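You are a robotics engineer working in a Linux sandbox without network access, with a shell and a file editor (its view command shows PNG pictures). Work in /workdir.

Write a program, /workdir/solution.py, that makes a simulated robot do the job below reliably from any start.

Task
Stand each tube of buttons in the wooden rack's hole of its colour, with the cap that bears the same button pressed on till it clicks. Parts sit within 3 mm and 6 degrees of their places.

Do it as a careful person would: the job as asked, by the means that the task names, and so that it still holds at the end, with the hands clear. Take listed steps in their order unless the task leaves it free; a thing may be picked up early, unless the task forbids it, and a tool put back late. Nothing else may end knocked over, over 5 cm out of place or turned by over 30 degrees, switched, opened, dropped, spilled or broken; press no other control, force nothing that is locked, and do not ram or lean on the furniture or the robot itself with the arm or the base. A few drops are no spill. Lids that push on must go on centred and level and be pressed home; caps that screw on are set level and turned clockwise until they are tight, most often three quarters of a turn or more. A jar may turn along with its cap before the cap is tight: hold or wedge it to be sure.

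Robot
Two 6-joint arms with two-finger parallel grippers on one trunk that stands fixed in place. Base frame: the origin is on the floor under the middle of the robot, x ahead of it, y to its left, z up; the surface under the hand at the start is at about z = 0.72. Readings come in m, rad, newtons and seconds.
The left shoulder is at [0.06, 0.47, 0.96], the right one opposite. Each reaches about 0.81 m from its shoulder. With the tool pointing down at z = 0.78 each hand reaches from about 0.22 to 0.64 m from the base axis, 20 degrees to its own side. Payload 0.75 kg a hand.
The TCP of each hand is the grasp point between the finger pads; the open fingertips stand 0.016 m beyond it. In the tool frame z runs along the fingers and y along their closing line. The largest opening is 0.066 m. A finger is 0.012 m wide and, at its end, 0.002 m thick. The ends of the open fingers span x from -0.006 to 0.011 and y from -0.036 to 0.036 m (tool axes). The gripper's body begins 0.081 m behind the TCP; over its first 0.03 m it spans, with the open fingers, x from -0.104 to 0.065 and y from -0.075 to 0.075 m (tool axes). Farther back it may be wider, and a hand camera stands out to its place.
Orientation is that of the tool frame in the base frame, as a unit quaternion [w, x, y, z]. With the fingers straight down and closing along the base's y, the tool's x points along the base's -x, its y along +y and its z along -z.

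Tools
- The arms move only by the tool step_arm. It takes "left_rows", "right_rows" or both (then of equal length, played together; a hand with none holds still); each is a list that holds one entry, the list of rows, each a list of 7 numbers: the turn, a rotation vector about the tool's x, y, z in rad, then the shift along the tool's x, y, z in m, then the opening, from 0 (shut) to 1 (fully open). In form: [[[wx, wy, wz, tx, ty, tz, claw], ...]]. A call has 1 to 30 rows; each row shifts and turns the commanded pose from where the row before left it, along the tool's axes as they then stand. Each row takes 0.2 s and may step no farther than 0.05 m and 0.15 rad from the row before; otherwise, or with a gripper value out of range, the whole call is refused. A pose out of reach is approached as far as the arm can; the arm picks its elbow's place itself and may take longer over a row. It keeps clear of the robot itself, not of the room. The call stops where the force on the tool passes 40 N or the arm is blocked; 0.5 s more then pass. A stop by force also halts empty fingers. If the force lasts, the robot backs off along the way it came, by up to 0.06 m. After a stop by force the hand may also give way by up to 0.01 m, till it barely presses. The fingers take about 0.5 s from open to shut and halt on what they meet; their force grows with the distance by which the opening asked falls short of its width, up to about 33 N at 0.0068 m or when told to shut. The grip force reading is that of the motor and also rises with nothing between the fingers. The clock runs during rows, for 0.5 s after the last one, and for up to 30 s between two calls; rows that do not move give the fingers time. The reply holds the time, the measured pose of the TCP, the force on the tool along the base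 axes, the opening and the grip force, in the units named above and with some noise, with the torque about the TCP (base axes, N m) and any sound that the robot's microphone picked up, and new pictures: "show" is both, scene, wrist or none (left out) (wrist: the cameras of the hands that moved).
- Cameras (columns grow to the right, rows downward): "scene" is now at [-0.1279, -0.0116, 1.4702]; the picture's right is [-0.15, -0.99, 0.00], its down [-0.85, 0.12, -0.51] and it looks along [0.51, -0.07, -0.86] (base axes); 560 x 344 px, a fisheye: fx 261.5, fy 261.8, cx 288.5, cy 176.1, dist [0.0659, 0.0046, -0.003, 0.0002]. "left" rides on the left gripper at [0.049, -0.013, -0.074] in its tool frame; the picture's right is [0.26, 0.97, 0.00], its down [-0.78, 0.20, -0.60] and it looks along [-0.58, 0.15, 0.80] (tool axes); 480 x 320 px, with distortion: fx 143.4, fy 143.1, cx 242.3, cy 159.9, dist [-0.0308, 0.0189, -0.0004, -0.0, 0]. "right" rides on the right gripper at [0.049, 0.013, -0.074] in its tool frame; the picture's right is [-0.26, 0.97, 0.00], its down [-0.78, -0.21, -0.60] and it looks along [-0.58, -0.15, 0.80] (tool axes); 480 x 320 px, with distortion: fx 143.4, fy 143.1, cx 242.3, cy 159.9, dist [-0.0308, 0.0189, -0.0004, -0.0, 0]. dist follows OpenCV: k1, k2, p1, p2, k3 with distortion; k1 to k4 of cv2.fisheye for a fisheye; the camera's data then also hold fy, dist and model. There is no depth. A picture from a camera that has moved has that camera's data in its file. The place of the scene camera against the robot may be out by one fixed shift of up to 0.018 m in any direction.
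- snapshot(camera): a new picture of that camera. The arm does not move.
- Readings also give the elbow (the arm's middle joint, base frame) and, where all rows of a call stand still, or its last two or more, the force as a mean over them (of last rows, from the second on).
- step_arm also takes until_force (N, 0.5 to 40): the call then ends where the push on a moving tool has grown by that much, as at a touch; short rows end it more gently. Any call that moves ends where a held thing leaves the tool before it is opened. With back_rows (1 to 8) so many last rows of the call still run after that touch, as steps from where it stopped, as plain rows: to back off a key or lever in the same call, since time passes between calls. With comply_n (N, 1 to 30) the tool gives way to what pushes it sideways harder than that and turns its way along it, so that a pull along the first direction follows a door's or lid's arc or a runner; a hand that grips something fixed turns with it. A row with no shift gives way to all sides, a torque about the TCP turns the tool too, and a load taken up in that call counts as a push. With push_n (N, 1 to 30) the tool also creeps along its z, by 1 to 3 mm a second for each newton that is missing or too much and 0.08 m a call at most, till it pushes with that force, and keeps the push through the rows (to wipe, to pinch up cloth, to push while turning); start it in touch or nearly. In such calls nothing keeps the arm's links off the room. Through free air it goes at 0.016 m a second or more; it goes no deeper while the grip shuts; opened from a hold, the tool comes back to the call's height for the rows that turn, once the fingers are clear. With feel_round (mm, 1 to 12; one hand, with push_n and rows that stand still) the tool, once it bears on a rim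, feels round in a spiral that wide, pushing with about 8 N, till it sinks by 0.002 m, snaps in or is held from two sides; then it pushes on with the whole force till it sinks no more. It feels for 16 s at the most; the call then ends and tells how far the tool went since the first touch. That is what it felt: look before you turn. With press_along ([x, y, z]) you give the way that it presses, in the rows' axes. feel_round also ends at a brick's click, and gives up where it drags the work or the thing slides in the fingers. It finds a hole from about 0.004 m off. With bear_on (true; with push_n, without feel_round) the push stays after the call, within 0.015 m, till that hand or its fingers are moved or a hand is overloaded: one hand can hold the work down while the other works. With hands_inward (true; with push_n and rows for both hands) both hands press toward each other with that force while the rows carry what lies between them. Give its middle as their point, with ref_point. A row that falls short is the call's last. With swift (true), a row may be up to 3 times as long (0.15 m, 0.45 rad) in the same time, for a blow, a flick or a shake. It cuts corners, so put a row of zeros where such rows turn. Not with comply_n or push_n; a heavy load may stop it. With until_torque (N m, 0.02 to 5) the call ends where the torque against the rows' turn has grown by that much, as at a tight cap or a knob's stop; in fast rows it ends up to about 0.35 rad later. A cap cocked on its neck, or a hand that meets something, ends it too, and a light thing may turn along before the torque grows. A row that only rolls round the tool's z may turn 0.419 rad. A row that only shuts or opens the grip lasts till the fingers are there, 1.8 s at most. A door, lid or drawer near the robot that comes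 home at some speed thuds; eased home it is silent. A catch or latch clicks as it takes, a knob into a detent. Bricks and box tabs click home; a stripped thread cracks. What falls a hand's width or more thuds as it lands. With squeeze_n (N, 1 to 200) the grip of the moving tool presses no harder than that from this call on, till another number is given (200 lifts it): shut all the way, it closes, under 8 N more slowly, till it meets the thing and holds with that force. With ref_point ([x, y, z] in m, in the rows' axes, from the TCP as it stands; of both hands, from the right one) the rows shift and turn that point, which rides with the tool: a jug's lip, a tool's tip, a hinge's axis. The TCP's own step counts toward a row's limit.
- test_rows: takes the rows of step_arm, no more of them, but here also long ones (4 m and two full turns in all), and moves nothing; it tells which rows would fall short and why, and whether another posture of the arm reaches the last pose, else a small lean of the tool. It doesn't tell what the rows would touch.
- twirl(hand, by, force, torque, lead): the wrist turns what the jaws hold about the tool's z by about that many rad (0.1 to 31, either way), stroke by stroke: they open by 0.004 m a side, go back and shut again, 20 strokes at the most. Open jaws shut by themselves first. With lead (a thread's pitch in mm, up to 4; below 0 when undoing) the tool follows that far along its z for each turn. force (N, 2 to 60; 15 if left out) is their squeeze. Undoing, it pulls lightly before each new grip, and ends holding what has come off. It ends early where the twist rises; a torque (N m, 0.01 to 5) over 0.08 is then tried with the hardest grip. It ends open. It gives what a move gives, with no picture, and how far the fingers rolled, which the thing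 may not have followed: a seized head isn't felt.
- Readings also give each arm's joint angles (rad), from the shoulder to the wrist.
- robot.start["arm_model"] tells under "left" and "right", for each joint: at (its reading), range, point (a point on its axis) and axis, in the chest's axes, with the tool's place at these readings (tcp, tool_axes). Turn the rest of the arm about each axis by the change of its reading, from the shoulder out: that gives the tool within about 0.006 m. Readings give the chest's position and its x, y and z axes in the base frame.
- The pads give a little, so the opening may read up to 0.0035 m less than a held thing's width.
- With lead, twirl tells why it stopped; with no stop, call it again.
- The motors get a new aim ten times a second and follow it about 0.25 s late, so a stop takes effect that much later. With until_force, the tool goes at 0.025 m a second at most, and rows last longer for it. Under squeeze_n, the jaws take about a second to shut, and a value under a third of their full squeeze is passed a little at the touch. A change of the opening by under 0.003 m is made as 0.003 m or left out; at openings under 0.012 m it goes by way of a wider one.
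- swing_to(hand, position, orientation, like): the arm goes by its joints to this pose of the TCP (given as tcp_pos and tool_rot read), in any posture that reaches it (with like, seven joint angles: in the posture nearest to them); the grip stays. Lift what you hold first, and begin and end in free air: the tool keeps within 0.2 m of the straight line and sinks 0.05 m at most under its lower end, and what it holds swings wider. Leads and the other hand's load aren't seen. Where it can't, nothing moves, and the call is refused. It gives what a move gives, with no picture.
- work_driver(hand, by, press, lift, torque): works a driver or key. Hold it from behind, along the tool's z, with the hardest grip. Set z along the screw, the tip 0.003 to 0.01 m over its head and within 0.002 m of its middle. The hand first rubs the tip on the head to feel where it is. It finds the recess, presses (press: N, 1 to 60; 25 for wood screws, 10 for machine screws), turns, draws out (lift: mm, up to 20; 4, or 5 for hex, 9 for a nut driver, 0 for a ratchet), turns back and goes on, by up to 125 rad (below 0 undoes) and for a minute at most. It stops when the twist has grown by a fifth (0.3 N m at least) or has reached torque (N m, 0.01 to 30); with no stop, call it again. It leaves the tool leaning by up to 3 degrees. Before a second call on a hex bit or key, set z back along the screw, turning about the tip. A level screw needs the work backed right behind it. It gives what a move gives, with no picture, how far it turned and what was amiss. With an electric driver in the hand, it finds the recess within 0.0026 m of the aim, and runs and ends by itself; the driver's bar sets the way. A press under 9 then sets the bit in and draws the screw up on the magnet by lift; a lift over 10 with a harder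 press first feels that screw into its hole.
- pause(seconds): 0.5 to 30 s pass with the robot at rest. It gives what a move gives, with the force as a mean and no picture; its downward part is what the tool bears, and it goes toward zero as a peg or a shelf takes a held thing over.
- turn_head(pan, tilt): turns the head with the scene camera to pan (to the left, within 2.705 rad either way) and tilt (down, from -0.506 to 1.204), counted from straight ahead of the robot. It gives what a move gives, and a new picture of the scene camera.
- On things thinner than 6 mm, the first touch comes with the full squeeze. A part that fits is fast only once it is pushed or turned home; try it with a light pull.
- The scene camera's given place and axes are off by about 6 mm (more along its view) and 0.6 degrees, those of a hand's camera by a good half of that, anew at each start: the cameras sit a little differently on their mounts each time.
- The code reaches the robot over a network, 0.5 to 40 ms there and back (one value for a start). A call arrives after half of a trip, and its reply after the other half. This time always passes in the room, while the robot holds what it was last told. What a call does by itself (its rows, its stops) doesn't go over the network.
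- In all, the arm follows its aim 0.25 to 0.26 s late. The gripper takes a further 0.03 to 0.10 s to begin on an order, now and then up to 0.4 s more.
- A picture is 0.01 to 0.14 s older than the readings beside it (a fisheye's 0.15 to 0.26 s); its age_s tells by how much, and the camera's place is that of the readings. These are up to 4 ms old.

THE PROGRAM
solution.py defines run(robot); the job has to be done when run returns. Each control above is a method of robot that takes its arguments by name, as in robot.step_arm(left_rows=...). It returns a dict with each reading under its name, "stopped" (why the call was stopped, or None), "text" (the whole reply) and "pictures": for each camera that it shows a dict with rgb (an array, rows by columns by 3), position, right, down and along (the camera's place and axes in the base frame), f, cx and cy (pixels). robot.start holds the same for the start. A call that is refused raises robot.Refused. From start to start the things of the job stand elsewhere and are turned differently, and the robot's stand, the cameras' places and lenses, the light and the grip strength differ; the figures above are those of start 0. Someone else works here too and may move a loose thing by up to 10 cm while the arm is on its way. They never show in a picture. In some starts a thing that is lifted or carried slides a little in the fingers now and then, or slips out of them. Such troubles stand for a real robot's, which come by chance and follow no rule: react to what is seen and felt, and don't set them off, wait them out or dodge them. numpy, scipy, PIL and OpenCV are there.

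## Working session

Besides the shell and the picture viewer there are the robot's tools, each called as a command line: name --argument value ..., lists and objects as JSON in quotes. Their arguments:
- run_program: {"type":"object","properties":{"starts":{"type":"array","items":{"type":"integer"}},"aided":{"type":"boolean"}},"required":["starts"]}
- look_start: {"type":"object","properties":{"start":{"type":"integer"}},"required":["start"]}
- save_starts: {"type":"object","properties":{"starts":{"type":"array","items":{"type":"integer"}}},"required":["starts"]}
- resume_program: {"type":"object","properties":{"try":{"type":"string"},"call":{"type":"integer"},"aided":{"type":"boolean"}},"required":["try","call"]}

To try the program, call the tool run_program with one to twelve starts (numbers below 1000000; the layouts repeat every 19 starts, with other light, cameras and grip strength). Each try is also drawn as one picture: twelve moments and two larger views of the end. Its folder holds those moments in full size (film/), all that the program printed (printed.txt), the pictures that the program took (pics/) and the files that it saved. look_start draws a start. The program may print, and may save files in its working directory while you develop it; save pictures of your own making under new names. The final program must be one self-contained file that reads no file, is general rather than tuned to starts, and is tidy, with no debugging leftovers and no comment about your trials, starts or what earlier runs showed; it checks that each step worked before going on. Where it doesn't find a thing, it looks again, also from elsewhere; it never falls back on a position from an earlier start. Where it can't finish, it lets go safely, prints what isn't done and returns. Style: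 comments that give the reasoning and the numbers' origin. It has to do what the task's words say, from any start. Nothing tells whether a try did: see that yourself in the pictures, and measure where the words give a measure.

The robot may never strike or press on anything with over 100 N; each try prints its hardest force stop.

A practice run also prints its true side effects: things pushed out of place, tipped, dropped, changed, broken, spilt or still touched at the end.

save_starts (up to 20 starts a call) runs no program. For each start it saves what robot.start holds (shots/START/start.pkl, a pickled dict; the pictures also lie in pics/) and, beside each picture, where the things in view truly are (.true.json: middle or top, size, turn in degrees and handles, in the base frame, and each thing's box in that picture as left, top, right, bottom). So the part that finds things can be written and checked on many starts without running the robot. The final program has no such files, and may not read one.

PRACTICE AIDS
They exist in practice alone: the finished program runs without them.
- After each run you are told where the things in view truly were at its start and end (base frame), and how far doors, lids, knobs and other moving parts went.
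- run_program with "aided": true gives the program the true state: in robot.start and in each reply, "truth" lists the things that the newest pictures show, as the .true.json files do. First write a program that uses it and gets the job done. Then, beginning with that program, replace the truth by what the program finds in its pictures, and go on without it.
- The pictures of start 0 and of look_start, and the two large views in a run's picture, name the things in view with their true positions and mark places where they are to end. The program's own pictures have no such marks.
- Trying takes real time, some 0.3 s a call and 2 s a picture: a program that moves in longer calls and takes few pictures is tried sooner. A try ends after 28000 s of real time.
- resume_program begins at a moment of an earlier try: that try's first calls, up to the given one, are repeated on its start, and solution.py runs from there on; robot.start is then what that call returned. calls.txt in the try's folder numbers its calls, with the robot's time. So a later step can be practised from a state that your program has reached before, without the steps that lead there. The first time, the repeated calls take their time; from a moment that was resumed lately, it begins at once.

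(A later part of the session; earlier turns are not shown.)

```bash
cd /workdir; ls; ls dev src runs; cat src/10_base.py
```

```text
__pycache__
dev
pics
runs
shots
solution.py
src
start0
view
dev:
V2.pkl
V2b.pkl
a1.py
a10.py
a11.py
a12.py
a13.py
a14.py
a2.py
a3.py
a4.py
a5.py
a6.py
a7.py
a8.py
a9.py
cam.py
e1.py
e2.py
e3.py
e4.py
e5.py
hook.py
kin.py
lib0.py
show.py
trk.py
trk2.py
xcommon.py

runs:
002_start1
003_start0
004_start2
005_start3
006_start0
007_start0

src:
10_base.py
20_arm.py
30_rack.py
import cv2
import numpy as np
from scipy.optimize import linear_sum_assignment
from scipy.spatial.transform import Rotation

# ------------------------------------------------------------------ the things
# Sizes in metres, measured on the things themselves.
TABLE = 0.72
RACK_HALF = np.array([0.190, 0.042])
RACK_TOP = TABLE + 0.044
HOLE_U = (np.arange(7) - 3) * 0.052     # along the rack, from its middle
HOLE_V = 0.0098                         # across it, away from the label
HOLE_R = 0.0163
TUBE_R, TUBE_H = 0.015, 0.080
CAP_R, CAP_H = 0.0185, 0.016
COLOURS = ("black", "blue", "green", "yellow", "orange", "red", "pink")
UP = np.array([0.0, 0.0, 1.0])


class Trouble(Exception):
    """A step did not work out; the message says what was seen or felt."""


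# -------------------------------------------------------------------- geometry
def rot(v):
    """Rotation matrix of a rotation vector."""
    return cv2.Rodrigues(np.array(v, float))[0]


def rotvec(R):
    return Rotation.from_matrix(R).as_rotvec()


def unit(v):
    return v / (np.linalg.norm(v, axis=-1, keepdims=True) + 1e-12)


def norm(v):
    return float(np.linalg.norm(v))


def at(xy, z):
    return np.array([xy[0], xy[1], z])


def tool_axes(heading, lean):
    """Fingers down, leaning towards `heading`, closing level; the camera is behind."""
    return rot([0, 0, heading]) @ rot([0, -lean, 0]) @ np.diag([-1.0, 1.0, -1.0])


def slopes(f, n):
    """Value and Jacobian of f at the origin of n variables."""
    f0 = f(np.zeros(n))
    return f0, np.array([(f(e) - f0) / 1e-6 for e in np.eye(n) * 1e-6]).T


def sample(image, uv, how=cv2.INTER_LINEAR):
    uv = uv.astype(np.float32)
    return cv2.remap(image, uv[..., 0], uv[..., 1], how, borderMode=cv2.BORDER_REPLICATE)


class View:
    """A picture, its lens, and the place `c` and axes `R` it was taken from."""

    def __init__(self, picture):
        self.lens = picture
        self.rgb = picture["rgb"].astype(np.float32)
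        self.c = np.array(picture["position"], float)
        axes = np.array([picture["right"], picture["down"], picture["along"]]).T
        self.R = Rotation.from_matrix(axes).as_matrix()
        self.free = np.ones(self.rgb.shape[:2], bool)   # pixels that the robot does not hide

    def pixels(self, Y):
        """Pixels of points in the camera's axes; far outside for those out of sight."""
        p, d = self.lens, self.lens["dist"]
        z = np.maximum(Y[..., 2], 1e-4)
        x, y = np.clip(Y[..., 0] / z, -20, 20), np.clip(Y[..., 1] / z, -20, 20)
        r2 = x * x + y * y + 1e-12
        if p["model"] == "fisheye":
            t = np.arctan(np.sqrt(r2))
            t2 = t * t
            s = t * (1 + t2 * (d[0] + t2 * (d[1] + t2 * (d[2] + t2 * d[3])))) / np.sqrt(r2)
            u, v = x * s, y * s
        else:
            k = np.minimum(r2, 5.0)     # the polynomial holds only as far as the corners
            s = 1 + k * (d[0] + k * (d[1] + k * d[4]))
            u = x * s + 2 * d[2] * x * y + d[3] * (r2 + 2 * x * x)
            v = y * s + 2 * d[3] * x * y + d[2] * (r2 + 2 * y * y)
        return np.stack([p["f"] * u + p["cx"], p["fy"] * v + p["cy"]], -1)

    def project(self, X):
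        return self.pixels((X - self.c) @ self.R)

    def sees(self, uv, border=3):
        h, w = self.free.shape
        u, v = uv[..., 0], uv[..., 1]
        inside = (u > border) & (u < w - 1 - border) & (v > border) & (v < h - 1 - border)
        return inside & self.free[np.clip(v + .5, 0, h - 1).astype(int), np.clip(u + .5, 0, w - 1).astype(int)]

    def hide(self, X, margin=3):
        """Mark the outline of a convex body with corners X as hidden."""
        Y = (X - self.c) @ self.R
        if Y[:, 2].max() < 0.005:
            return
        Y[:, 2] = np.maximum(Y[:, 2], 0.005)
        hull = cv2.convexHull(np.int32(np.clip(self.pixels(Y), -4000, 4000)))
        mask = np.zeros(self.free.shape, np.uint8)
        cv2.fillConvexPoly(mask, hull, 1)
        if margin:
            cv2.polylines(mask, [hull], True, 1, 2 * margin)
        self.free &= mask == 0


def find_edges(view, uv, n, reach, level):
    """Strongest rise of `level(colours)` along the normals n, within `reach` pixels of uv.

    Gives the edge points, their contrast and whether they lie inside the stretch searched."""
    s = np.arange(-reach - 1, reach + 1.01, 0.25)
    line = uv[:, None] + s[:, None] * n[:, None]
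    side = (n[:, ::-1] * [1, -1])[:, None]
    f = level(sum(sample(view.rgb, line + k * side, cv2.INTER_CUBIC) for k in (-1, 0, 1)) / 3)
    rise, s = f[:, 6:] - f[:, :-6], s[3:-3]     # over 1.5 pixels, about the lens's blur
    k = np.clip((rise * np.exp(-0.5 * (s / (1.5 * reach)) ** 2)).argmax(1), 1, len(s) - 2)
    a, b, c = (rise[np.arange(len(k)), k + j] for j in (-1, 0, 1))
    d = s[k] + 0.25 * np.clip(0.5 * (a - c) / np.minimum(a - 2 * b + c, -1e-6), -1, 1)
    return uv + d[:, None] * n, b, np.abs(d) < reach


def normals(project, X, T, N):
    """Pixels of outline points X with tangents T, the picture's normals on the side of N,
    and how many pixels a millimetre along N makes."""
    uv = project(X)
    t = unit(project(X + 1e-4 * T) - uv)
    n = t[:, ::-1] * [1, -1]
    scale = ((project(X + 1e-4 * N) - uv) * n).sum(1) * 10
    return uv, n * np.sign(scale)[:, None], np.abs(scale)


def robust_fit(misses, y, prior, soft, noise):
    """Gauss-Newton on pixel misses (Cauchy, `soft` pixels) with a zero-mean prior (information).

    Gives the parameters, the information that the pixels alone hold, and the misses."""
    for _ in range(3):
        r, J = slopes(lambda e: misses(y + e), len(y))
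        w = 1 / (1 + (r / soft) ** 2) / noise ** 2
        info = J.T @ (J * w[:, None])
        y = y - np.linalg.solve(info + prior, J.T @ (w * r) + prior @ y)
    return y, info, misses(y)
```

```bash
cd /workdir; cat src/20_arm.py
```

```text
# --------------------------------------------------------------------- an arm
JOINTS = [0, 1, 3, 4, 5, 6]     # the third of the seven readings is not a joint
OPEN = 0.066
WRIST = 0.2                     # from the wrist's centre to the TCP


class Arm:
    """Kinematics of one arm, and moves to true poses that allow for the joints' friction."""

    def __init__(self, job, side):
        start = job.robot.start
        model, chest = start["arm_model"][side], np.array(start["chest position"])
        self.job, self.side = job, side
        self.zero = np.array(model["at"])[JOINTS]
        self.range = np.array(model["range"])[JOINTS]
        self.points = np.array(model["point"])[JOINTS] + chest
        self.axes = unit(np.array(model["axis"])[JOINTS])
        self.tcp = np.array(model["tcp"]) + chest
        self.tool = Rotation.from_matrix(np.array(model["tool_axes"]).T).as_matrix()
        self.shoulder = self.points[1]
        self.sign = np.sign(self.shoulder[1])
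        view = View(start["pictures"][side])
        self.eye = self.tool.T @ (view.c - self.tcp), self.tool.T @ view.R
        # Its errors in the job's calibration: 6 joint zeros, the foot's shift and turn,
        # the camera's shift and turn on its mount.
        first = 3 if side == "left" else 21
        self.errors = slice(first, first + 18)
        self.q = self.zero.copy()
        self.aim = self.zero.copy()         # the joint angles last commanded
        self.sent = self.tcp, self.tool     # the same as a pose, which the rows go on from
        self.gap = self.opening = OPEN
        self.force = np.zeros(3)
        self.way = np.zeros(6)              # the way each joint last turned
        # How far the aim must lead each joint to turn it down or up (rad), learnt as it moves.
        self.lead = np.array([[-3, 3], [-32, 11], [-6, 7], [-4, 4], [-8, 1], [-5, 5]]) * 1e-3

    def chain(self, q):
        """TCP, tool axes and Jacobian of the flawless arm."""
        R, t, axes, points = np.eye(3), np.zeros(3), [], []
        for axis, point, turn in zip(self.axes, self.points, q - self.zero):
            axes.append(R @ axis)
            points.append(R @ point + t)
            R = R @ rot(axis * turn)
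            t = points[-1] - R @ point
        p = R @ self.tcp + t
        self.joints = np.array(points)
        return p, R @ self.tool, np.vstack([np.cross(axes, p - self.joints).T, np.transpose(axes)])

    def true(self, q, e=None):
        e = self.job.state[self.errors] if e is None else e
        p, R, J = self.chain(q + e[:6])
        Q = rot(e[9:12])
        return self.shoulder + Q @ (p - self.shoulder) + e[6:9], Q @ R, J

    def pose(self):
        return self.true(self.q)[:2]

    def camera(self, q, e):
        p, R, _ = self.true(q, e)
        return p + R @ (self.eye[0] + e[12:15]), R @ rot(e[15:18]) @ self.eye[1]

    def solve(self, p, R, q):
        """Joint readings near q that truly give this pose, or None."""
        q = q.copy()
        for _ in range(40):
            here, axes, J = self.true(q)
            miss = np.r_[p - here, rotvec(R @ axes.T)]
            if np.abs(miss).max() < 2e-5:
                return q
            step = np.linalg.solve(J.T @ J + 1e-6 * np.eye(6), J.T @ miss)
            q += step / max(1.0, np.abs(step).max() / 0.3)
        return None

    def read(self, reply):
        """Take in the readings; the TCP's are finer than the joints', so it corrects them."""
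        q = np.array(reply[self.side + "_joint angles"])[JOINTS]
        p, _, J = self.chain(q)
        self.q = q + np.linalg.pinv(J[:3]) @ (reply[self.side + "_tcp_pos"] - p)
        self.gap = reply[self.side + "_finger_gap"]
        self.force = np.array(reply[self.side + "_ft_force"])

    def bearing(self, p):
        return np.arctan2(p[1] - self.shoulder[1], p[0] - self.shoulder[0])

    def load(self, q):
        """Factors on the leads: the shoulder's friction grows with the weight's lever."""
        p = self.chain(q)[0]
        lever = norm((0.7 * self.joints[4] + 0.3 * p - self.shoulder)[:2]) / 0.56
        factors = np.ones((6, 2))
        factors[1, 0] = lever ** 1.3
        return factors

    def aims(self, path):
        """Aims that drag the joints along a path: each leads its joint in the way it turns."""
        out, was = [], self.q.copy()
        self.way = np.zeros(6)
        for q in path:
            turning = np.abs(q - was) > 0.0012      # less than this the joints do not resolve
            self.way[turning] = np.sign(q - was)[turning]
            was[turning] = q[turning]
            lead = self.lead * self.load(q)
            out.append(was + lead.mean(1) + self.way * (lead[:, 1] - lead[:, 0]) / 2)
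        return out

    def send(self, aims, **options):
        """Command these joint angles, one to a row, split where a row would be too long."""
        rows, claw = [], float(self.opening / OPEN)
        for aim in aims:
            (p0, R0), (p1, R1) = self.sent, self.chain(aim)[:2]
            turn = rotvec(R0.T @ R1)
            n = int(max(norm(p1 - p0) / 0.048, norm(turn) / 0.145)) + 1
            rows += [[*(turn / n).tolist(), *((R0 @ rot(turn * k / n)).T @ (p1 - p0) / n).tolist(), claw]
                     for k in range(n)]
            self.sent, self.aim = (p1, R1), aim
        for k in range(0, len(rows), 30):
            reply = self.job.call("step_arm", **{self.side + "_rows": [rows[k:k + 30]]}, **options)
            if reply["stopped"]:
                raise Trouble(f"the {self.side} arm was stopped: {reply['stopped']}")
        return reply

    def path(self, poses, step):
        """Joint angles along straight lines through the poses, `step` metres apart."""
        (p0, R0), q, out = self.pose(), self.q, []
        for p1, R1 in poses:
            turn = rotvec(R1 @ R0.T)
            n = int(max(norm(p1 - p0) / step, norm(turn) / (4 * step))) + 1
            for k in np.arange(1, n + 1) / n:
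                q = self.solve(p0 + k * (p1 - p0), rot(k * turn) @ R0, q)
                if q is None:
                    raise Trouble(f"the {self.side} arm cannot reach {np.round(p1, 3)}")
                out.append(q)
            p0, R0 = p1, R1
        return out

    def move(self, *poses, step=0.03, free=True):
        """Go through the poses, easing into the last one so that the arm does not overshoot."""
        path = self.path(poses, step)
        before = path[-2] if len(path) > 1 else self.q
        if step > 0.008:
            path[-1:] = [before + k * (path[-1] - before) for k in (0.6, 0.9, 1.0)]
        start = self.q
        reply = self.send(self.aims(path))
        if free and abs(self.q[4]) > 0.3:
            turned = (path[-1] - before) * self.way > 0.003
            for j in np.nonzero(turned & (np.abs(self.q - start) > 0.008))[0]:
                k = int(self.way[j] > 0)
                seen = (self.aim - self.q)[j] / self.load(self.q)[j, k]
                self.lead[j, k] += 0.3 * np.clip(seen - self.lead[j, k], -0.008, 0.008)
        return reply

    def settle(self, p, R, point=np.zeros(3), across=0.0007, upright=0.002):
        """Correct till `point` (in the tool's axes) is where the pose puts it, within tolerances."""
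        last = self.way
        for _ in range(8):
            here, axes, J = self.true(self.q)
            miss = np.r_[p + R @ point - here - axes @ point, rotvec(R @ axes.T)]
            if norm(miss[:2]) < across and abs(miss[2]) < upright and norm(miss[3:]) < 0.02:
                return True
            # The big joints stick at steps of about 2 mrad. Those that are within a step stay
            # put, and the wrist makes up for them at the cost of a fraction of a degree.
            J[:3] += np.cross(J[3:].T, axes @ point).T
            weight = np.array([1, 1, across / upright, 0.03, 0.03, 0.03])
            turn = np.linalg.solve(J, miss)
            use = np.abs(turn) > [0.0016, 0.003, 0.003, 0, 0, 0.008]
            turn = np.zeros(6)
            turn[use] = np.linalg.lstsq(J[:, use] * weight[:, None], miss * weight, rcond=None)[0]
            way = np.sign(turn) * (np.abs(turn) > 0.001)
            lead = self.lead * self.load(self.q)
            fresh = self.q + turn + np.where(way > 0, lead[:, 1], lead[:, 0])
            # A joint that fell short is already at the end of its dead band: push on from there.
            self.send([np.where(way == 0, self.aim, np.where(way == last, self.aim + turn, fresh))])
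            last = self.way = np.where(way == 0, last, way)
        return False

    def grip(self, opening, **options):
        self.opening = opening
        return self.send([self.aim] * 2, **options)
```

```bash
cd /workdir; cat src/30_rack.py
```

```text
# ------------------------------------------------- calibration against the rack
HOLE, PATCH, LABEL, RIM, STRIP = range(5)
# Blur moves each kind of edge by a part of a pixel, most where a thin white strip makes it.
EDGE_BIAS = np.array([-0.36, -0.12, -0.44, -0.11, -0.65])


def rack_outline():
    """Points on the edges of the rack's top, normals to their lighter side, and their kinds."""
    rows = []

    def line(a, b, n, kind, count):
        z = 0.0 if kind == RIM else 0.00055     # the label's thickness
        rows.extend((*np.add(a, np.subtract(b, a) * t), z, *n, 0, kind)
                    for t in (np.arange(count) + 0.5) / count)

    for u in HOLE_U:
        for a in np.arange(24) * np.pi / 12:
            n = np.cos(a), np.sin(a)
            rows.append((u + HOLE_R * n[0], HOLE_V + HOLE_R * n[1], -0.0003, *n, 0, HOLE))
        u += 0.0004
        line((u - 0.018, -0.028), (u + 0.018, -0.028), (0, -1), PATCH, 6)
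        line((u - 0.018, -0.0148), (u + 0.018, -0.0148), (0, 1), STRIP, 6)
        for s in (-1, 1):
            line((u + s * 0.0206, -0.025), (u + s * 0.0206, -0.018), (s, 0), PATCH, 3)
    line((-0.18, -0.0132), (0.18, -0.0132), (0, -1), LABEL, 40)
    line((-0.18, -0.0389), (0.18, -0.0389), (0, 1), LABEL, 40)
    line((-0.185, 0.0418), (0.185, 0.0418), (0, 1), RIM, 60)
    for s in (-1, 1):
        line((s * 0.1845, -0.035), (s * 0.1845, -0.016), (-s, 0), LABEL, 5)
        line((s * 0.1893, -0.005), (s * 0.1893, 0.038), (s, 0), RIM, 10)
    rows = np.array(rows)
    return rows[:, :3], rows[:, 3:6], rows[:, 6].astype(int)


RACK_X, RACK_N, RACK_KIND = rack_outline()


def rack_level(colours, kind):
    """Holes differ from wood in red, patches from white in their weakest colour, wood in blue."""
    kind = kind.reshape((-1,) + (1,) * (colours.ndim - 2))
    return np.where(kind == HOLE, colours[..., 0],
                    np.where((kind == PATCH) | (kind == STRIP), colours.min(-1), colours[..., 2]))


def search_rack(view, c, R, spread):
    """Random search, ever narrower, for the shift and turn of the camera (against the rack,
    with covariance `spread`) at which the rack's edges have most contrast."""
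    keep = np.nonzero((RACK_KIND != STRIP) & ((np.arange(len(RACK_KIND)) % 2 == 0) | (RACK_N[:, 1] == 0))
                      & ((RACK_KIND != PATCH) | (RACK_N[:, 1] == 0)))[0]
    X, N = RACK_X[keep].astype(np.float32), RACK_N[keep].astype(np.float32)
    logs = np.log(cv2.GaussianBlur(view.rgb, (0, 0), 1.0) + 12)
    logs = np.stack([logs[..., 0], logs.min(2), logs[..., 2]])
    logs[:, ~view.free] = np.nan
    logs = np.pad(logs, ((0, 0), (1, 1), (1, 1)), constant_values=np.nan)
    layer, top = np.array([0, 1, 2, 2, 1])[RACK_KIND[keep]], np.array(logs.shape[:0:-1]) - 1
    rng, root, best = np.random.default_rng(0), np.linalg.cholesky(spread), np.zeros((1, 6))
    wide = np.sqrt(np.trace(spread[3:, 3:])) > 0.02
    for scale, apart in ((1.2, 0.006), (0.5, 0.005), (0.25, 0.004), (0.12, 0.003), (0.06, 0.002))[::1 if wide else 2]:
        count = (8000 if scale > 1 else 2000) if wide else 400
        y = best[rng.integers(len(best), size=count)] + scale * rng.normal(size=(count, 6)) @ root.T
        y[:len(best)] = best
        Rs = (Rotation.from_rotvec(y[:, 3:]).as_matrix() @ R).astype(np.float32)
        cs, sides = (c + y[:, None, :3]).astype(np.float32), []
        for s in (apart, -apart):
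            uv = np.clip(view.pixels((X + s * N - cs) @ Rs) + 1.5, 0, top).astype(int)
            sides.append(logs[layer, uv[..., 1], uv[..., 0]])
        # An edge counts for a contrast of up to 30 % and against the pose when under 8 %.
        score = np.nansum(np.clip(sides[0] - sides[1], -0.3, 0.3) - 0.08, 1)
        score -= 0.1 * (np.linalg.solve(root, y.T) ** 2).sum(0)
        best = y[np.argsort(-score)[:12]]
    return best[0]


def fit_rack(view, c, R, spread):
    """Shift and turn of the camera against the rack, and their information; None if no match."""
    y = np.r_[search_rack(view, c, R, spread), np.zeros(5)]
    prior = np.eye(11) / 0.2 ** 2       # the five edge biases vary by 0.2 pixels
    prior[:6, :6] = np.linalg.inv(spread)

    def project(X, y):
        return view.pixels((X - c - y[:3]) @ (rot(y[3:6]) @ R))

    for reach in (3, 2, 1.5, 1.2):
        uv, n, scale = normals(lambda X: project(X, y), RACK_X, np.cross(UP, RACK_N), RACK_N)
        # Where a millimetre is under a quarter of a pixel, neighbouring edges run together.
        k = np.nonzero(view.sees(uv) & (scale > 0.25))[0]
        if len(k) < 40:
            return None
        edge, contrast, near = find_edges(view, uv[k], n[k], reach, lambda f: rack_level(f, RACK_KIND[k]))
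        found = near & (contrast > 7)
        expected, k, edge = len(k), k[found], edge[found]
        y, info, r = robust_fit(
            lambda y: ((project(RACK_X[k], y) - edge) * n[k]).sum(1) + (EDGE_BIAS + y[6:])[RACK_KIND[k]],
            y, prior, reach / 4, 0.45)
    good = np.abs(r) < 0.5
    view.match = good.sum(), expected
    if good.sum() < max(35, 0.5 * expected):
        return None
    info = info[:6, :6] - info[:6, 6:] @ np.linalg.solve(info[6:, 6:] + prior[6:, 6:], info[6:, :6])
    return y[:6], info


def fit_fingertips(view, arm, e, spread):
    """The camera's shift and turn on its mount, from the outline of the two fingertips."""
    # Corners of a tip's outline: x, y beyond the finger's inner face, z.
    corners = np.array([[11.2, 5.65, 4], [8.85, 0, 16], [-1.3, -0.1, 16], [-6.8, 1.3, 0]]) * 1e-3
    X, T = [], []
    for s in (-1, 1):
        V = (corners + [0, arm.gap / 2, 0]) * [1, s, 1]
        X += [V[i] + t * (V[i + 1] - V[i]) for i in range(3) for t in np.linspace(0.2, 0.85, 6)]
        T += [s * (V[i + 1] - V[i]) for i in range(3) for _ in range(6)]
    X, T = np.array(X), np.array(T)

    def project(X, y):
        return view.pixels((X - arm.eye[0] - e[:3] - y[:3]) @ (rot(e[3:] + y[3:]) @ arm.eye[1]))

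    uv = project(X, np.zeros(6))
    n = unit(project(X + 0.01 * T, np.zeros(6)) - uv)[:, ::-1] * [-1, 1]
    logs = np.log(cv2.GaussianBlur(view.rgb.max(2), (0, 0), 1.0) + 10)
    shifts = np.stack(np.meshgrid(*[np.arange(-12, 13) * 0.001] * 3), -1).reshape(-1, 3)
    uv = project(X - shifts[:, None], np.zeros(6))
    score = np.clip(sample(logs, uv + 2 * n) - sample(logs, uv - 2 * n), -0.6, 0.6).sum(1)
    y = np.r_[shifts[score.argmax()], 0, 0, 0]
    for reach in (2.5, 1.5):
        edge, contrast, near = find_edges(view, project(X, y), n, reach, lambda f: f.max(-1))
        k = near & (contrast > 12)
        y, info, r = robust_fit(lambda y: ((project(X[k], y) - edge[k]) * n[k]).sum(1),
                                y, np.linalg.inv(spread), reach / 3, 1.0)
    return (y, info) if (np.abs(r) < 0.7).sum() >= 26 else None


def finger_hull(gap, s, grow=0.0):
    """Corners of a finger in the tool's axes: a wedge that widens towards the gripper's body."""
    sections = ((0.016, -0.002, 0.009, 0.002), (-0.01, -0.009, 0.015, 0.012),
                (-0.035, -0.015, 0.021, 0.019), (-0.062, -0.021, 0.026, 0.024))
    return np.array([[x, s * (gap / 2 + y), z + grow] for z, back, front, thick in sections
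                     for x in (back - grow, front + grow) for y in (-grow, thick + grow)])


class Robot:
    """The two arms with their cameras, calibrated against the rack as the work goes on."""

    def __init__(self, robot):
        self.robot = robot
        self.arms = [Arm(self, "left"), Arm(self, "right")]
        # The state is the rack's x, y and heading, then each arm's errors (see Arm). The spreads
        # follow the data sheet: degrees in the wrist, millimetres at the TCP and on the mount.
        arm = [0.015] * 3 + [0.06, 0.06, 0.03] + [0.010] * 3 + [0.006] * 3 + [0.004] * 3 + [0.005] * 3
        self.state = np.zeros(39)
        self.spread = np.diag(np.r_[0.012, 0.012, 0.03, arm, arm] ** 2)
        self.heard = ""

    def call(self, name, **arguments):
        reply = getattr(self.robot, name)(**arguments)
        for arm in self.arms:
            if arm.side + "_joint angles" in reply:
                arm.read(reply)
        return reply

    def rack(self, state=None):
        x, y, heading = (self.state if state is None else state)[:3]
        return np.array([x, y, RACK_TOP]), rot([0, 0, heading])

    def hole(self, k):
        o, Q = self.rack()
        return o + Q @ [HOLE_U[k], HOLE_V, 0]

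    def look(self, arm):
        """A picture from the hand at rest, placed by the calibration, with the fingers masked."""
        view = View(self.call("snapshot", camera=arm.side)["pictures"][arm.side])
        view.arm, view.q, view.gap = arm, arm.q.copy(), arm.gap
        self.place(view)
        for s in (-1, 1):
            view.hide(view.tcp + finger_hull(arm.gap, s, 0.0008) @ view.tool.T, 2)
        return view

    def place(self, view):
        view.c, view.R = view.arm.camera(view.q, self.state[view.arm.errors])
        view.tcp, view.tool, _ = view.arm.true(view.q)

    def absorb(self, miss, which, noise, info):
        """Iterated Kalman update. `miss(state)` is the measured less the predicted value, with
        information `info`, blurred by the covariance `noise`; it depends on the entries `which`."""
        gain = info @ np.linalg.inv(np.eye(len(info)) + noise @ info)
        before, x = self.state, self.state.copy()
        pick = np.eye(len(x))[:, which]
        for _ in range(3):
            r, J = slopes(lambda e: miss(x + pick @ e), len(which))
            H = -J @ pick.T
            K = self.spread @ H.T @ gain @ np.linalg.inv(np.eye(len(r)) + H @ self.spread @ H.T @ gain)
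            x = before + K @ (r + H @ (x - before))
        self.state, self.spread = x, self.spread - K @ H @ self.spread
        self.spread = (self.spread + self.spread.T) / 2

    def see_fingertips(self, view):
        which = np.arange(39)[view.arm.errors][12:]
        e, spread = self.state[which], self.spread[np.ix_(which, which)]
        fit = fit_fingertips(view, view.arm, e, spread)
        if fit is None:
            return False
        y, info = fit
        seen = e + y + np.linalg.pinv(info, 1e-9) @ np.linalg.solve(spread, y)     # less the prior's pull
        self.absorb(lambda x: seen - x[which], which, np.diag([0.0005] * 3 + [0.002] * 3) ** 2, info)
        return True

    def see_rack(self, view):
        """Match the rack in a hand's picture and improve the calibration by it."""
        arm = view.arm
        which = np.r_[0:3, arm.errors]
        pick = np.eye(39)[:, which]

        def camera(state):
            (c, R), (o, Q) = arm.camera(view.q, state[arm.errors]), self.rack(state)
            return Q.T @ (c - o), Q.T @ R

        def change(a, b):
            return np.r_[a[0] - b[0], rotvec(a[1] @ b[1].T)]

        c, R = camera(self.state)
        H = slopes(lambda e: change(camera(self.state + pick @ e), (c, R)), len(which))[1] @ pick.T
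        noise = np.diag([0.0004] * 3 + [0.002] * 3) ** 2        # what the arm's model leaves out
        spread = H @ self.spread @ H.T + noise
        fit = fit_rack(view, c, R, spread)
        if fit is None:
            return False
        y, info = fit
        view.fix = y
        y = y + np.linalg.pinv(info, 1e-9) @ np.linalg.solve(spread, y)
        self.absorb(lambda x: change((c + y[:3], rot(y[3:]) @ R), camera(x)), which, noise, info)
        self.place(view)
        return True
```

```bash
cd /workdir; cat dev/xcommon.py dev/e5.py dev/hook.py dev/show.py; ls runs/007_start0 runs/007_start0/pics | head -60; cat runs/007_start0/dbg.txt | head -150
```

```text
def truth(robot):
    return {t['name']: t for t in robot.last.get('truth', [])}
def xcalib(job, arm, T):
    o, Q = job.rack()
    for k, (u, v, z, lean, turn) in enumerate([(.10, -.03, .96, .35, 0), (.04, -.01, .89, .6, 0), (.15, -.03, .89, .1, .7), (.12, -.01, .90, .3, -.5)]):
        p = at(o + Q @ [-arm.sign * u, v, 0], z)
        while norm(p - WRIST * tool_axes(arm.bearing(p) + turn, lean)[:, 2] - arm.shoulder) > .59:
            p[:2] -= .005 * unit(p[:2] - arm.shoulder[:2])
        R = tool_axes(arm.bearing(p) + turn, lean)
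        arm.move((p, R))
        v = job.look(arm)
        f = job.see_fingertips(v) if k < 2 else None
        job.place(v)
        ok = job.see_rack(v)
        dbg('calib', arm.side, f, ok, getattr(v, 'match', None), getattr(v, 'fix', np.zeros(6)) * 1e3, 'miss', (arm.pose()[0] - p) * 1e3)
    dbg(job.state[:3], job.state[arm.errors] * 1e3)
def xstart(robot):
    job = Robot(robot); T = {t['name']: t for t in robot.start['truth']}
    r = T['tube rack']; job.state[:3] = *r['centre'][:2], np.radians(r['yaw']); job.spread[:3, :3] = np.diag([.0005, .0005, .005]) ** 2
    return job, T
def xpark(arm):
    p = np.array([.33, .42 * arm.sign, 1.02]); arm.move((p, tool_axes(arm.bearing(p), 0)))
def xheading(arm, pts, lean):
    best = None
    for d in np.arange(-1.2, 1.21, .15):
        R = tool_axes(arm.bearing(pts[0]) + d, lean); q = np.array([arm.zero[0], .4, 1.3, -d * 0, .8, 0]); c = abs(d)
        for p in pts:
            q = arm.solve(p, R, q)
            if q is None or q[2] < .3: c = 99; break
            c += 20 * max(0, .4 - q[4])
        if best is None or c < best[0]: best = c, R
    dbg('heading cost', best[0])
    return best[1]
def tr(robot, name):
    t = truth(robot).get(name); return (np.array(t['centre']), t.get('tilt')) if t else None
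def xgo(arm, p, R, z=.89):
    p0, R0 = arm.pose(); arm.move((at(p0, max(z, p0[2])), R0), (at(p, z), R), (p, R))
def sound(r): return [l for l in r['text'].split('\n') if not l.startswith(('left_', 'right_', 'chest', 'head', 'time', 'left j', 'right j'))]


def run(robot):
    job, T = xstart(robot); L, Rt = job.arms
    xpark(Rt); xcalib(job, L, T)
    for name, k, lean in (('green', 2, .55), ('blue', 1, .2)):
        c = np.array(T[name + ' button tube']['centre']); g = at(c, .787)
        R = xheading(L, [at(g, .89), g], lean)
        xgo(L, g + .04 * UP, R); L.settle(g + .04 * UP, R); job.see_rack(job.look(L))
        L.move((g, R), step=.008); dbg('settle', L.settle(g, R), (L.pose()[0] - g) * 1e3); job.look(L)
        p, Rr = L.pose(); foot = Rr.T @ (at(c, TABLE) - p); ax = Rr.T @ UP; foot[1] = 0
        r = L.grip(0); dbg('grip', L.gap, r['left_grip_force'], (L.pose()[0] - p) * 1e3, sound(r)); job.look(L); dbg(tr(robot, name + ' button tube'))
        L.move((at(g, .89), R), step=.015); job.look(L); dbg(tr(robot, name + ' button tube'), L.pose()[0] + L.pose()[1] @ (foot + .04 * ax))
        H = job.hole(k); R = xheading(L, [at(H, .89), at(H, .79)], lean)
        for dz in (.025, .005):
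            p = H + dz * UP - R @ foot
            if dz > .01: xgo(L, p, R)
            else: L.move((p, R), step=.005)
            ok = L.settle(p, R, foot); v = job.look(L); s = job.see_rack(v)
            dbg('hover', ok, s, getattr(v, 'fix', np.zeros(6)) * 1e3, (L.pose()[0] + L.pose()[1] @ foot - H) * 1e3, tr(robot, name + ' button tube'), H)
        L.settle(p, R, foot)
        for dz in (-.005, -.02, -.035, -.044):
            r = L.move((H + dz * UP - R @ foot, R), step=.004, free=False); job.look(L)
            dbg('in', dz, (L.pose()[0] + L.pose()[1] @ foot - H) * 1e3, L.force, tr(robot, name + ' button tube'), sound(r))
        L.grip(.05); job.look(L); dbg(tr(robot, name + ' button tube'))
        p, R = L.pose(); L.move((p + .045 * UP, R), step=.01); L.grip(OPEN); job.look(L); dbg(tr(robot, name + ' button tube'))
    name, k, lean = 'green', 2, .55
    c = np.array(T[name + ' button cap']['centre']); R = xheading(L, [at(c, .89), at(c, .735)], lean)
    g = at(c, .7275) - R @ [.003, 0, .011]
    xgo(L, g + .04 * UP, R); L.settle(g + .04 * UP, R); job.look(L)
    L.move((g, R), step=.006); dbg('settle', L.settle(g, R, upright=.001), (L.pose()[0] - g) * 1e3); job.look(L)
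    p, Rr = L.pose(); foot = Rr.T @ (at(c, TABLE) - p); foot[1] = 0
    r = L.grip(0); dbg('grip', L.gap, r['left_grip_force'], (L.pose()[0] - p) * 1e3, sound(r)); job.look(L); dbg(tr(robot, name + ' button cap'))
    L.move((at(g, .87), R), step=.015); job.look(L); dbg(tr(robot, name + ' button cap'), L.pose()[0] + L.pose()[1] @ foot)
    H = at(job.hole(k), .81); R = xheading(L, [at(H, .87), at(H, .79)], lean)
    p = H + .02 * UP - R @ foot; xgo(L, p, R, .87); L.settle(p, R, foot); job.see_rack(job.look(L))
    dbg(tr(robot, name + ' button cap'), tr(robot, name + ' button tube'), H)
    p = H + .004 * UP - R @ foot; L.move((p, R), step=.005); L.settle(p, R, foot); job.look(L)
    for dz in (-.002, -.008, -.014, -.02, -.03, -.04, -.05):
        r = L.move((H + dz * UP - R @ foot, R), step=.003, free=False); job.look(L)
        dbg('on', dz, (L.pose()[0] + L.pose()[1] @ foot - H) * 1e3, L.force, tr(robot, name + ' button cap'), tr(robot, name + ' button tube'), sound(r))
    p, R = L.pose(); L.move((p, R), free=False); L.grip(.055); L.move((p + .04 * UP, R), step=.01); job.look(L); dbg(tr(robot, name + ' button cap'), tr(robot, name + ' button tube'))


# ---- development only: record every call ----
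import pickle as _pickle, traceback as _tb, sys as _sys
_LOG = []
_OUT = []
def dbg(*a):
    _OUT.append(' '.join(str(np.round(x, 4).tolist()) if isinstance(x, np.ndarray) else ('%.4g' % x if isinstance(x, float) else str(x)) for x in a))
    _OUT[-1] = '[%d] ' % (len(_LOG) - 1) + _OUT[-1]
class _Rec:
    def __init__(s, r):
        s._r = r; s.start = r.start; s.Refused = r.Refused; s.last = r.start
        _LOG.append(('start', {}, r.start))
    def __getattr__(s, n):
        f = getattr(s._r, n)
        def g(**k):
            try:
                res = f(**k)
            except s.Refused as e:
                _LOG.append((n, k, {'refused': str(e)})); raise
            _LOG.append((n, k, res)); s.last = res
            return res
        return g
_run = run
def run(robot):
    try:
        _run(_Rec(robot))
    except BaseException:
        _OUT.append(_tb.format_exc()); raise
    finally:
        _pickle.dump(_LOG, open('log.pkl', 'wb')); open('dbg.txt', 'w').write('\n'.join(_OUT) + '\n')
import sys,pickle,cv2,numpy as np,glob
# show.py run idx,idx,.. scale cols [x0,y0,x1,y1]
L=pickle.load(open(sorted(glob.glob('runs/'+sys.argv[1]+'*/log.pkl'))[-1],'rb')); s=float(sys.argv[3]); cols=int(sys.argv[4]); ims=[]
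for i in map(int,sys.argv[2].split(',')):
    while not L[i][2].get('pictures'): i-=1
    for c,p in L[i][2]['pictures'].items():
        im=p['rgb'][:,:,::-1]
        if len(sys.argv)>5: x0,y0,x1,y1=map(int,sys.argv[5].split(',')); im=im[y0:y1,x0:x1]
        elif c=='scene': im=cv2.resize(im,(480,320))
        im=cv2.resize(im,None,fx=s,fy=s,interpolation=cv2.INTER_CUBIC); cv2.putText(im,str(i),(4,im.shape[0]-6),0,.6,(0,0,255),2); ims.append(im)
while len(ims)%cols: ims.append(ims[0]*0)
cv2.imwrite('view/a.png',np.vstack([np.hstack(ims[i:i+cols]) for i in range(0,len(ims),cols)]))
runs/007_start0:
calls.txt
dbg.txt
film
film.png
log.pkl
pics
printed.txt
solution.py

runs/007_start0/pics:
000_left.json
000_left.png
000_right.json
000_right.png
000_scene.json
000_scene.png
004_left.json
004_left.png
006_left.json
006_left.png
009_left.json
009_left.png
011_left.json
011_left.png
017_left.json
017_left.png
024_left.json
024_left.png
026_left.json
026_left.png
029_left.json
029_left.png
040_left.json
040_left.png
052_left.json
052_left.png
055_left.json
055_left.png
057_left.json
057_left.png
060_left.json
060_left.png
062_left.json
062_left.png
064_left.json
064_left.png
068_left.json
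068_left.png
070_left.json
070_left.png
074_left.json
074_left.png
076_left.json
076_left.png
078_left.json
078_left.png
085_left.json
085_left.png
097_left.json
[3] calib left True True (np.int64(403), 411) [5.095, -1.0892, -2.087, 40.5453, 80.7816, -22.5489] miss [0.4234, -2.3133, -2.8881]
[5] calib left True True (np.int64(336), 350) [-0.91, 0.0609, -0.3364, -2.7852, -1.4651, 3.1719] miss [0.3066, 0.8569, 1.6478]
[7] calib left None True (np.int64(286), 289) [0.332, 0.8287, 0.7054, 0.6124, 4.386, -0.2184] miss [-0.3107, -0.5013, -1.533]
[9] calib left None True (np.int64(288), 292) [0.3377, 0.2988, -0.1527, 0.3524, -0.5431, 0.5271] miss [-0.5442, 0.9147, -0.5134]
[9] [0.555, 0.03, -1.6046] [15.6319, 2.7664, 6.5614, -79.4751, 6.7828, 3.4812, 0.6249, -6.9136, 2.157, 5.6953, -3.3407, -2.5123, 0.4949, 3.9027, 0.9745, -4.1703, -2.7005, -2.7012]
[9] heading cost 0.6
[19] settle True [-0.12, 0.1226, -0.1913]
[21] grip 0.0283 32.5 [0.5176, -0.3368, 0.3692] []
[22] (array([0.393, 0.216, 0.76 ]), 0)
[24] (array([0.39 , 0.216, 0.86 ]), 1) [0.3902, 0.2149, 0.8606]
[24] heading cost 6.661e-16
[34] hover False True [0.1587, -0.2343, -0.5507, -0.3856, 0.8836, -1.9072] [-0.0131, 0.8664, 23.2923] (array([0.566, 0.083, 0.827]), 0) [0.5665, 0.0817, 0.764]
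[44] hover False True [0.1569, 0.1645, -0.2284, -0.8981, -1.9038, 0.6109] [-0.9839, -0.8529, 4.5096] (array([0.565, 0.081, 0.808]), 0) [0.5665, 0.0817, 0.764]
[47] in -0.005 [0.0018, -0.5117, -6.2887] [1.9, -1.9, 4.9] (array([0.566, 0.082, 0.797]), 0) []
[49] in -0.02 [-0.0498, -0.6216, -19.6664] [4.4, -3.2, 5.3] (array([0.566, 0.082, 0.784]), 0) []
[51] in -0.035 [1.4883, -2.0862, -29.8656] [-8.4, 5.6, 8.8] (array([0.567, 0.081, 0.774]), 0) []
[53] in -0.044 [3.0322, -2.8911, -30.3438] [-20.0, 15.4, 17.5] (array([0.568, 0.08 , 0.774]), 0) []
[55] (array([0.567, 0.08 , 0.774]), 0)
[58] (array([0.567, 0.08 , 0.774]), 0)
[58] heading cost 6.661e-16
[62] settle True [0.0254, 0.3982, -0.9329]
[64] grip 0.0283 32.4 [-0.3209, -0.4795, -0.124] []
[65] (array([0.5  , 0.263, 0.76 ]), 0)
[67] (array([0.498, 0.263, 0.861]), 1) [0.4985, 0.2632, 0.8606]
[67] heading cost 6.661e-16
[73] hover True True [-0.1393, -0.3213, 0.2762, -1.6036, -0.0369, 0.8845] [-0.0672, 0.0226, 24.1075] (array([0.568, 0.134, 0.828]), 0) [0.5683, 0.1336, 0.764]
[83] hover False True [0.1204, -0.297, 0.059, -0.6507, -1.3579, 2.3973] [2.0362, -1.3978, 8.8196] (array([0.57 , 0.132, 0.813]), 0) [0.5683, 0.1336, 0.764]
[93] in -0.005 [0.2961, -0.6193, -4.6427] [7.6, -3.9, 4.8] (array([0.568, 0.133, 0.799]), 1) []
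[95] in -0.02 [1.1747, 0.2894, -20.753] [6.3, -3.2, 4.6] (array([0.569, 0.134, 0.783]), 0) []
[97] in -0.035 [2.655, -1.1445, -30.3603] [16.1, -9.0, 13.6] (array([0.57 , 0.133, 0.774]), 0) []
[99] in -0.044 [2.8821, -1.7211, -30.5901] [5.6, -3.8, 19.9] (array([0.57 , 0.133, 0.774]), 0) []
[101] (array([0.57 , 0.133, 0.774]), 0)
[104] (array([0.57 , 0.133, 0.774]), 0)
[104] heading cost 0.6
[109] settle True [0.266, -0.4797, 0.6753]
[111] grip 0.0356 32.6 [0.2091, 1.2094, 0.1647] []
[112] (array([0.395, 0.067, 0.728]), 0)
[114] (array([0.394, 0.068, 0.856]), 1) [0.3945, 0.0666, 0.8487]
[114] heading cost 6.661e-16
[117] (array([0.566, 0.082, 0.838]), 0) (array([0.567, 0.08 , 0.774]), 0) [0.5665, 0.0817, 0.81]
[121] on -0.002 [0.7758, -0.997, 1.9383] [-6.2, 4.5, 7.3] (array([0.567, 0.081, 0.82 ]), 1) (array([0.567, 0.08 , 0.774]), 0) []
[123] on -0.008 [0.8394, -1.2144, -4.5552] [1.8, -1.9, 7.1] (array([0.567, 0.081, 0.814]), 1) (array([0.567, 0.08 , 0.774]), 0) []
[125] on -0.014 [1.9063, -1.9519, -4.7354] [-10.8, 8.3, 10.2] (array([0.568, 0.08 , 0.814]), 1) (array([0.568, 0.08 , 0.774]), 0) []
[127] on -0.02 [3.6357, -3.4643, -4.3524] [-0.2, 1.1, 15.6] (array([0.57 , 0.079, 0.814]), 1) (array([0.569, 0.08 , 0.774]), 3) []
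[129] on -0.03 [6.6082, -5.1914, -4.9166] [-5.1, 3.2, 20.8] (array([0.572, 0.077, 0.814]), 3) (array([0.569, 0.08 , 0.775]), 5) []
[131] on -0.04 [8.7301, -5.8712, -5.8726] [-13.2, 10.5, 25.1] (array([0.574, 0.077, 0.814]), 7) (array([0.571, 0.079, 0.776]), 7) ['heard: snap']
Traceback (most recent call last):
  File "solution.py", line 669, in run
    _run(_Rec(robot))
    ~~~~^^^^^^^^^^^^^
  File "solution.py", line 640, in run
    r = L.move((H + dz * UP - R @ foot, R), step=.003, free=False); job.look(L)
  File "solution.py", line 292, in move
    reply = self.send(self.aims(path))
  File "solution.py", line 268, in send
    raise Trouble(f"the {self.side} arm was stopped: {reply['stopped']}")
<run_path>.Trouble: the left arm was stopped: stopped in row 15 (left hand): the force on the tool passed its limit at 40 N (the readings are from after the stop); the commanded pose is now the measured one
```

```bash
cd /workdir; python3 dev/show.py 007 20,22,24,44,51,58,110,112,114,117,123,131 1.2 3; cp view/a.png view/b1.png
```

```text
(no output)
```

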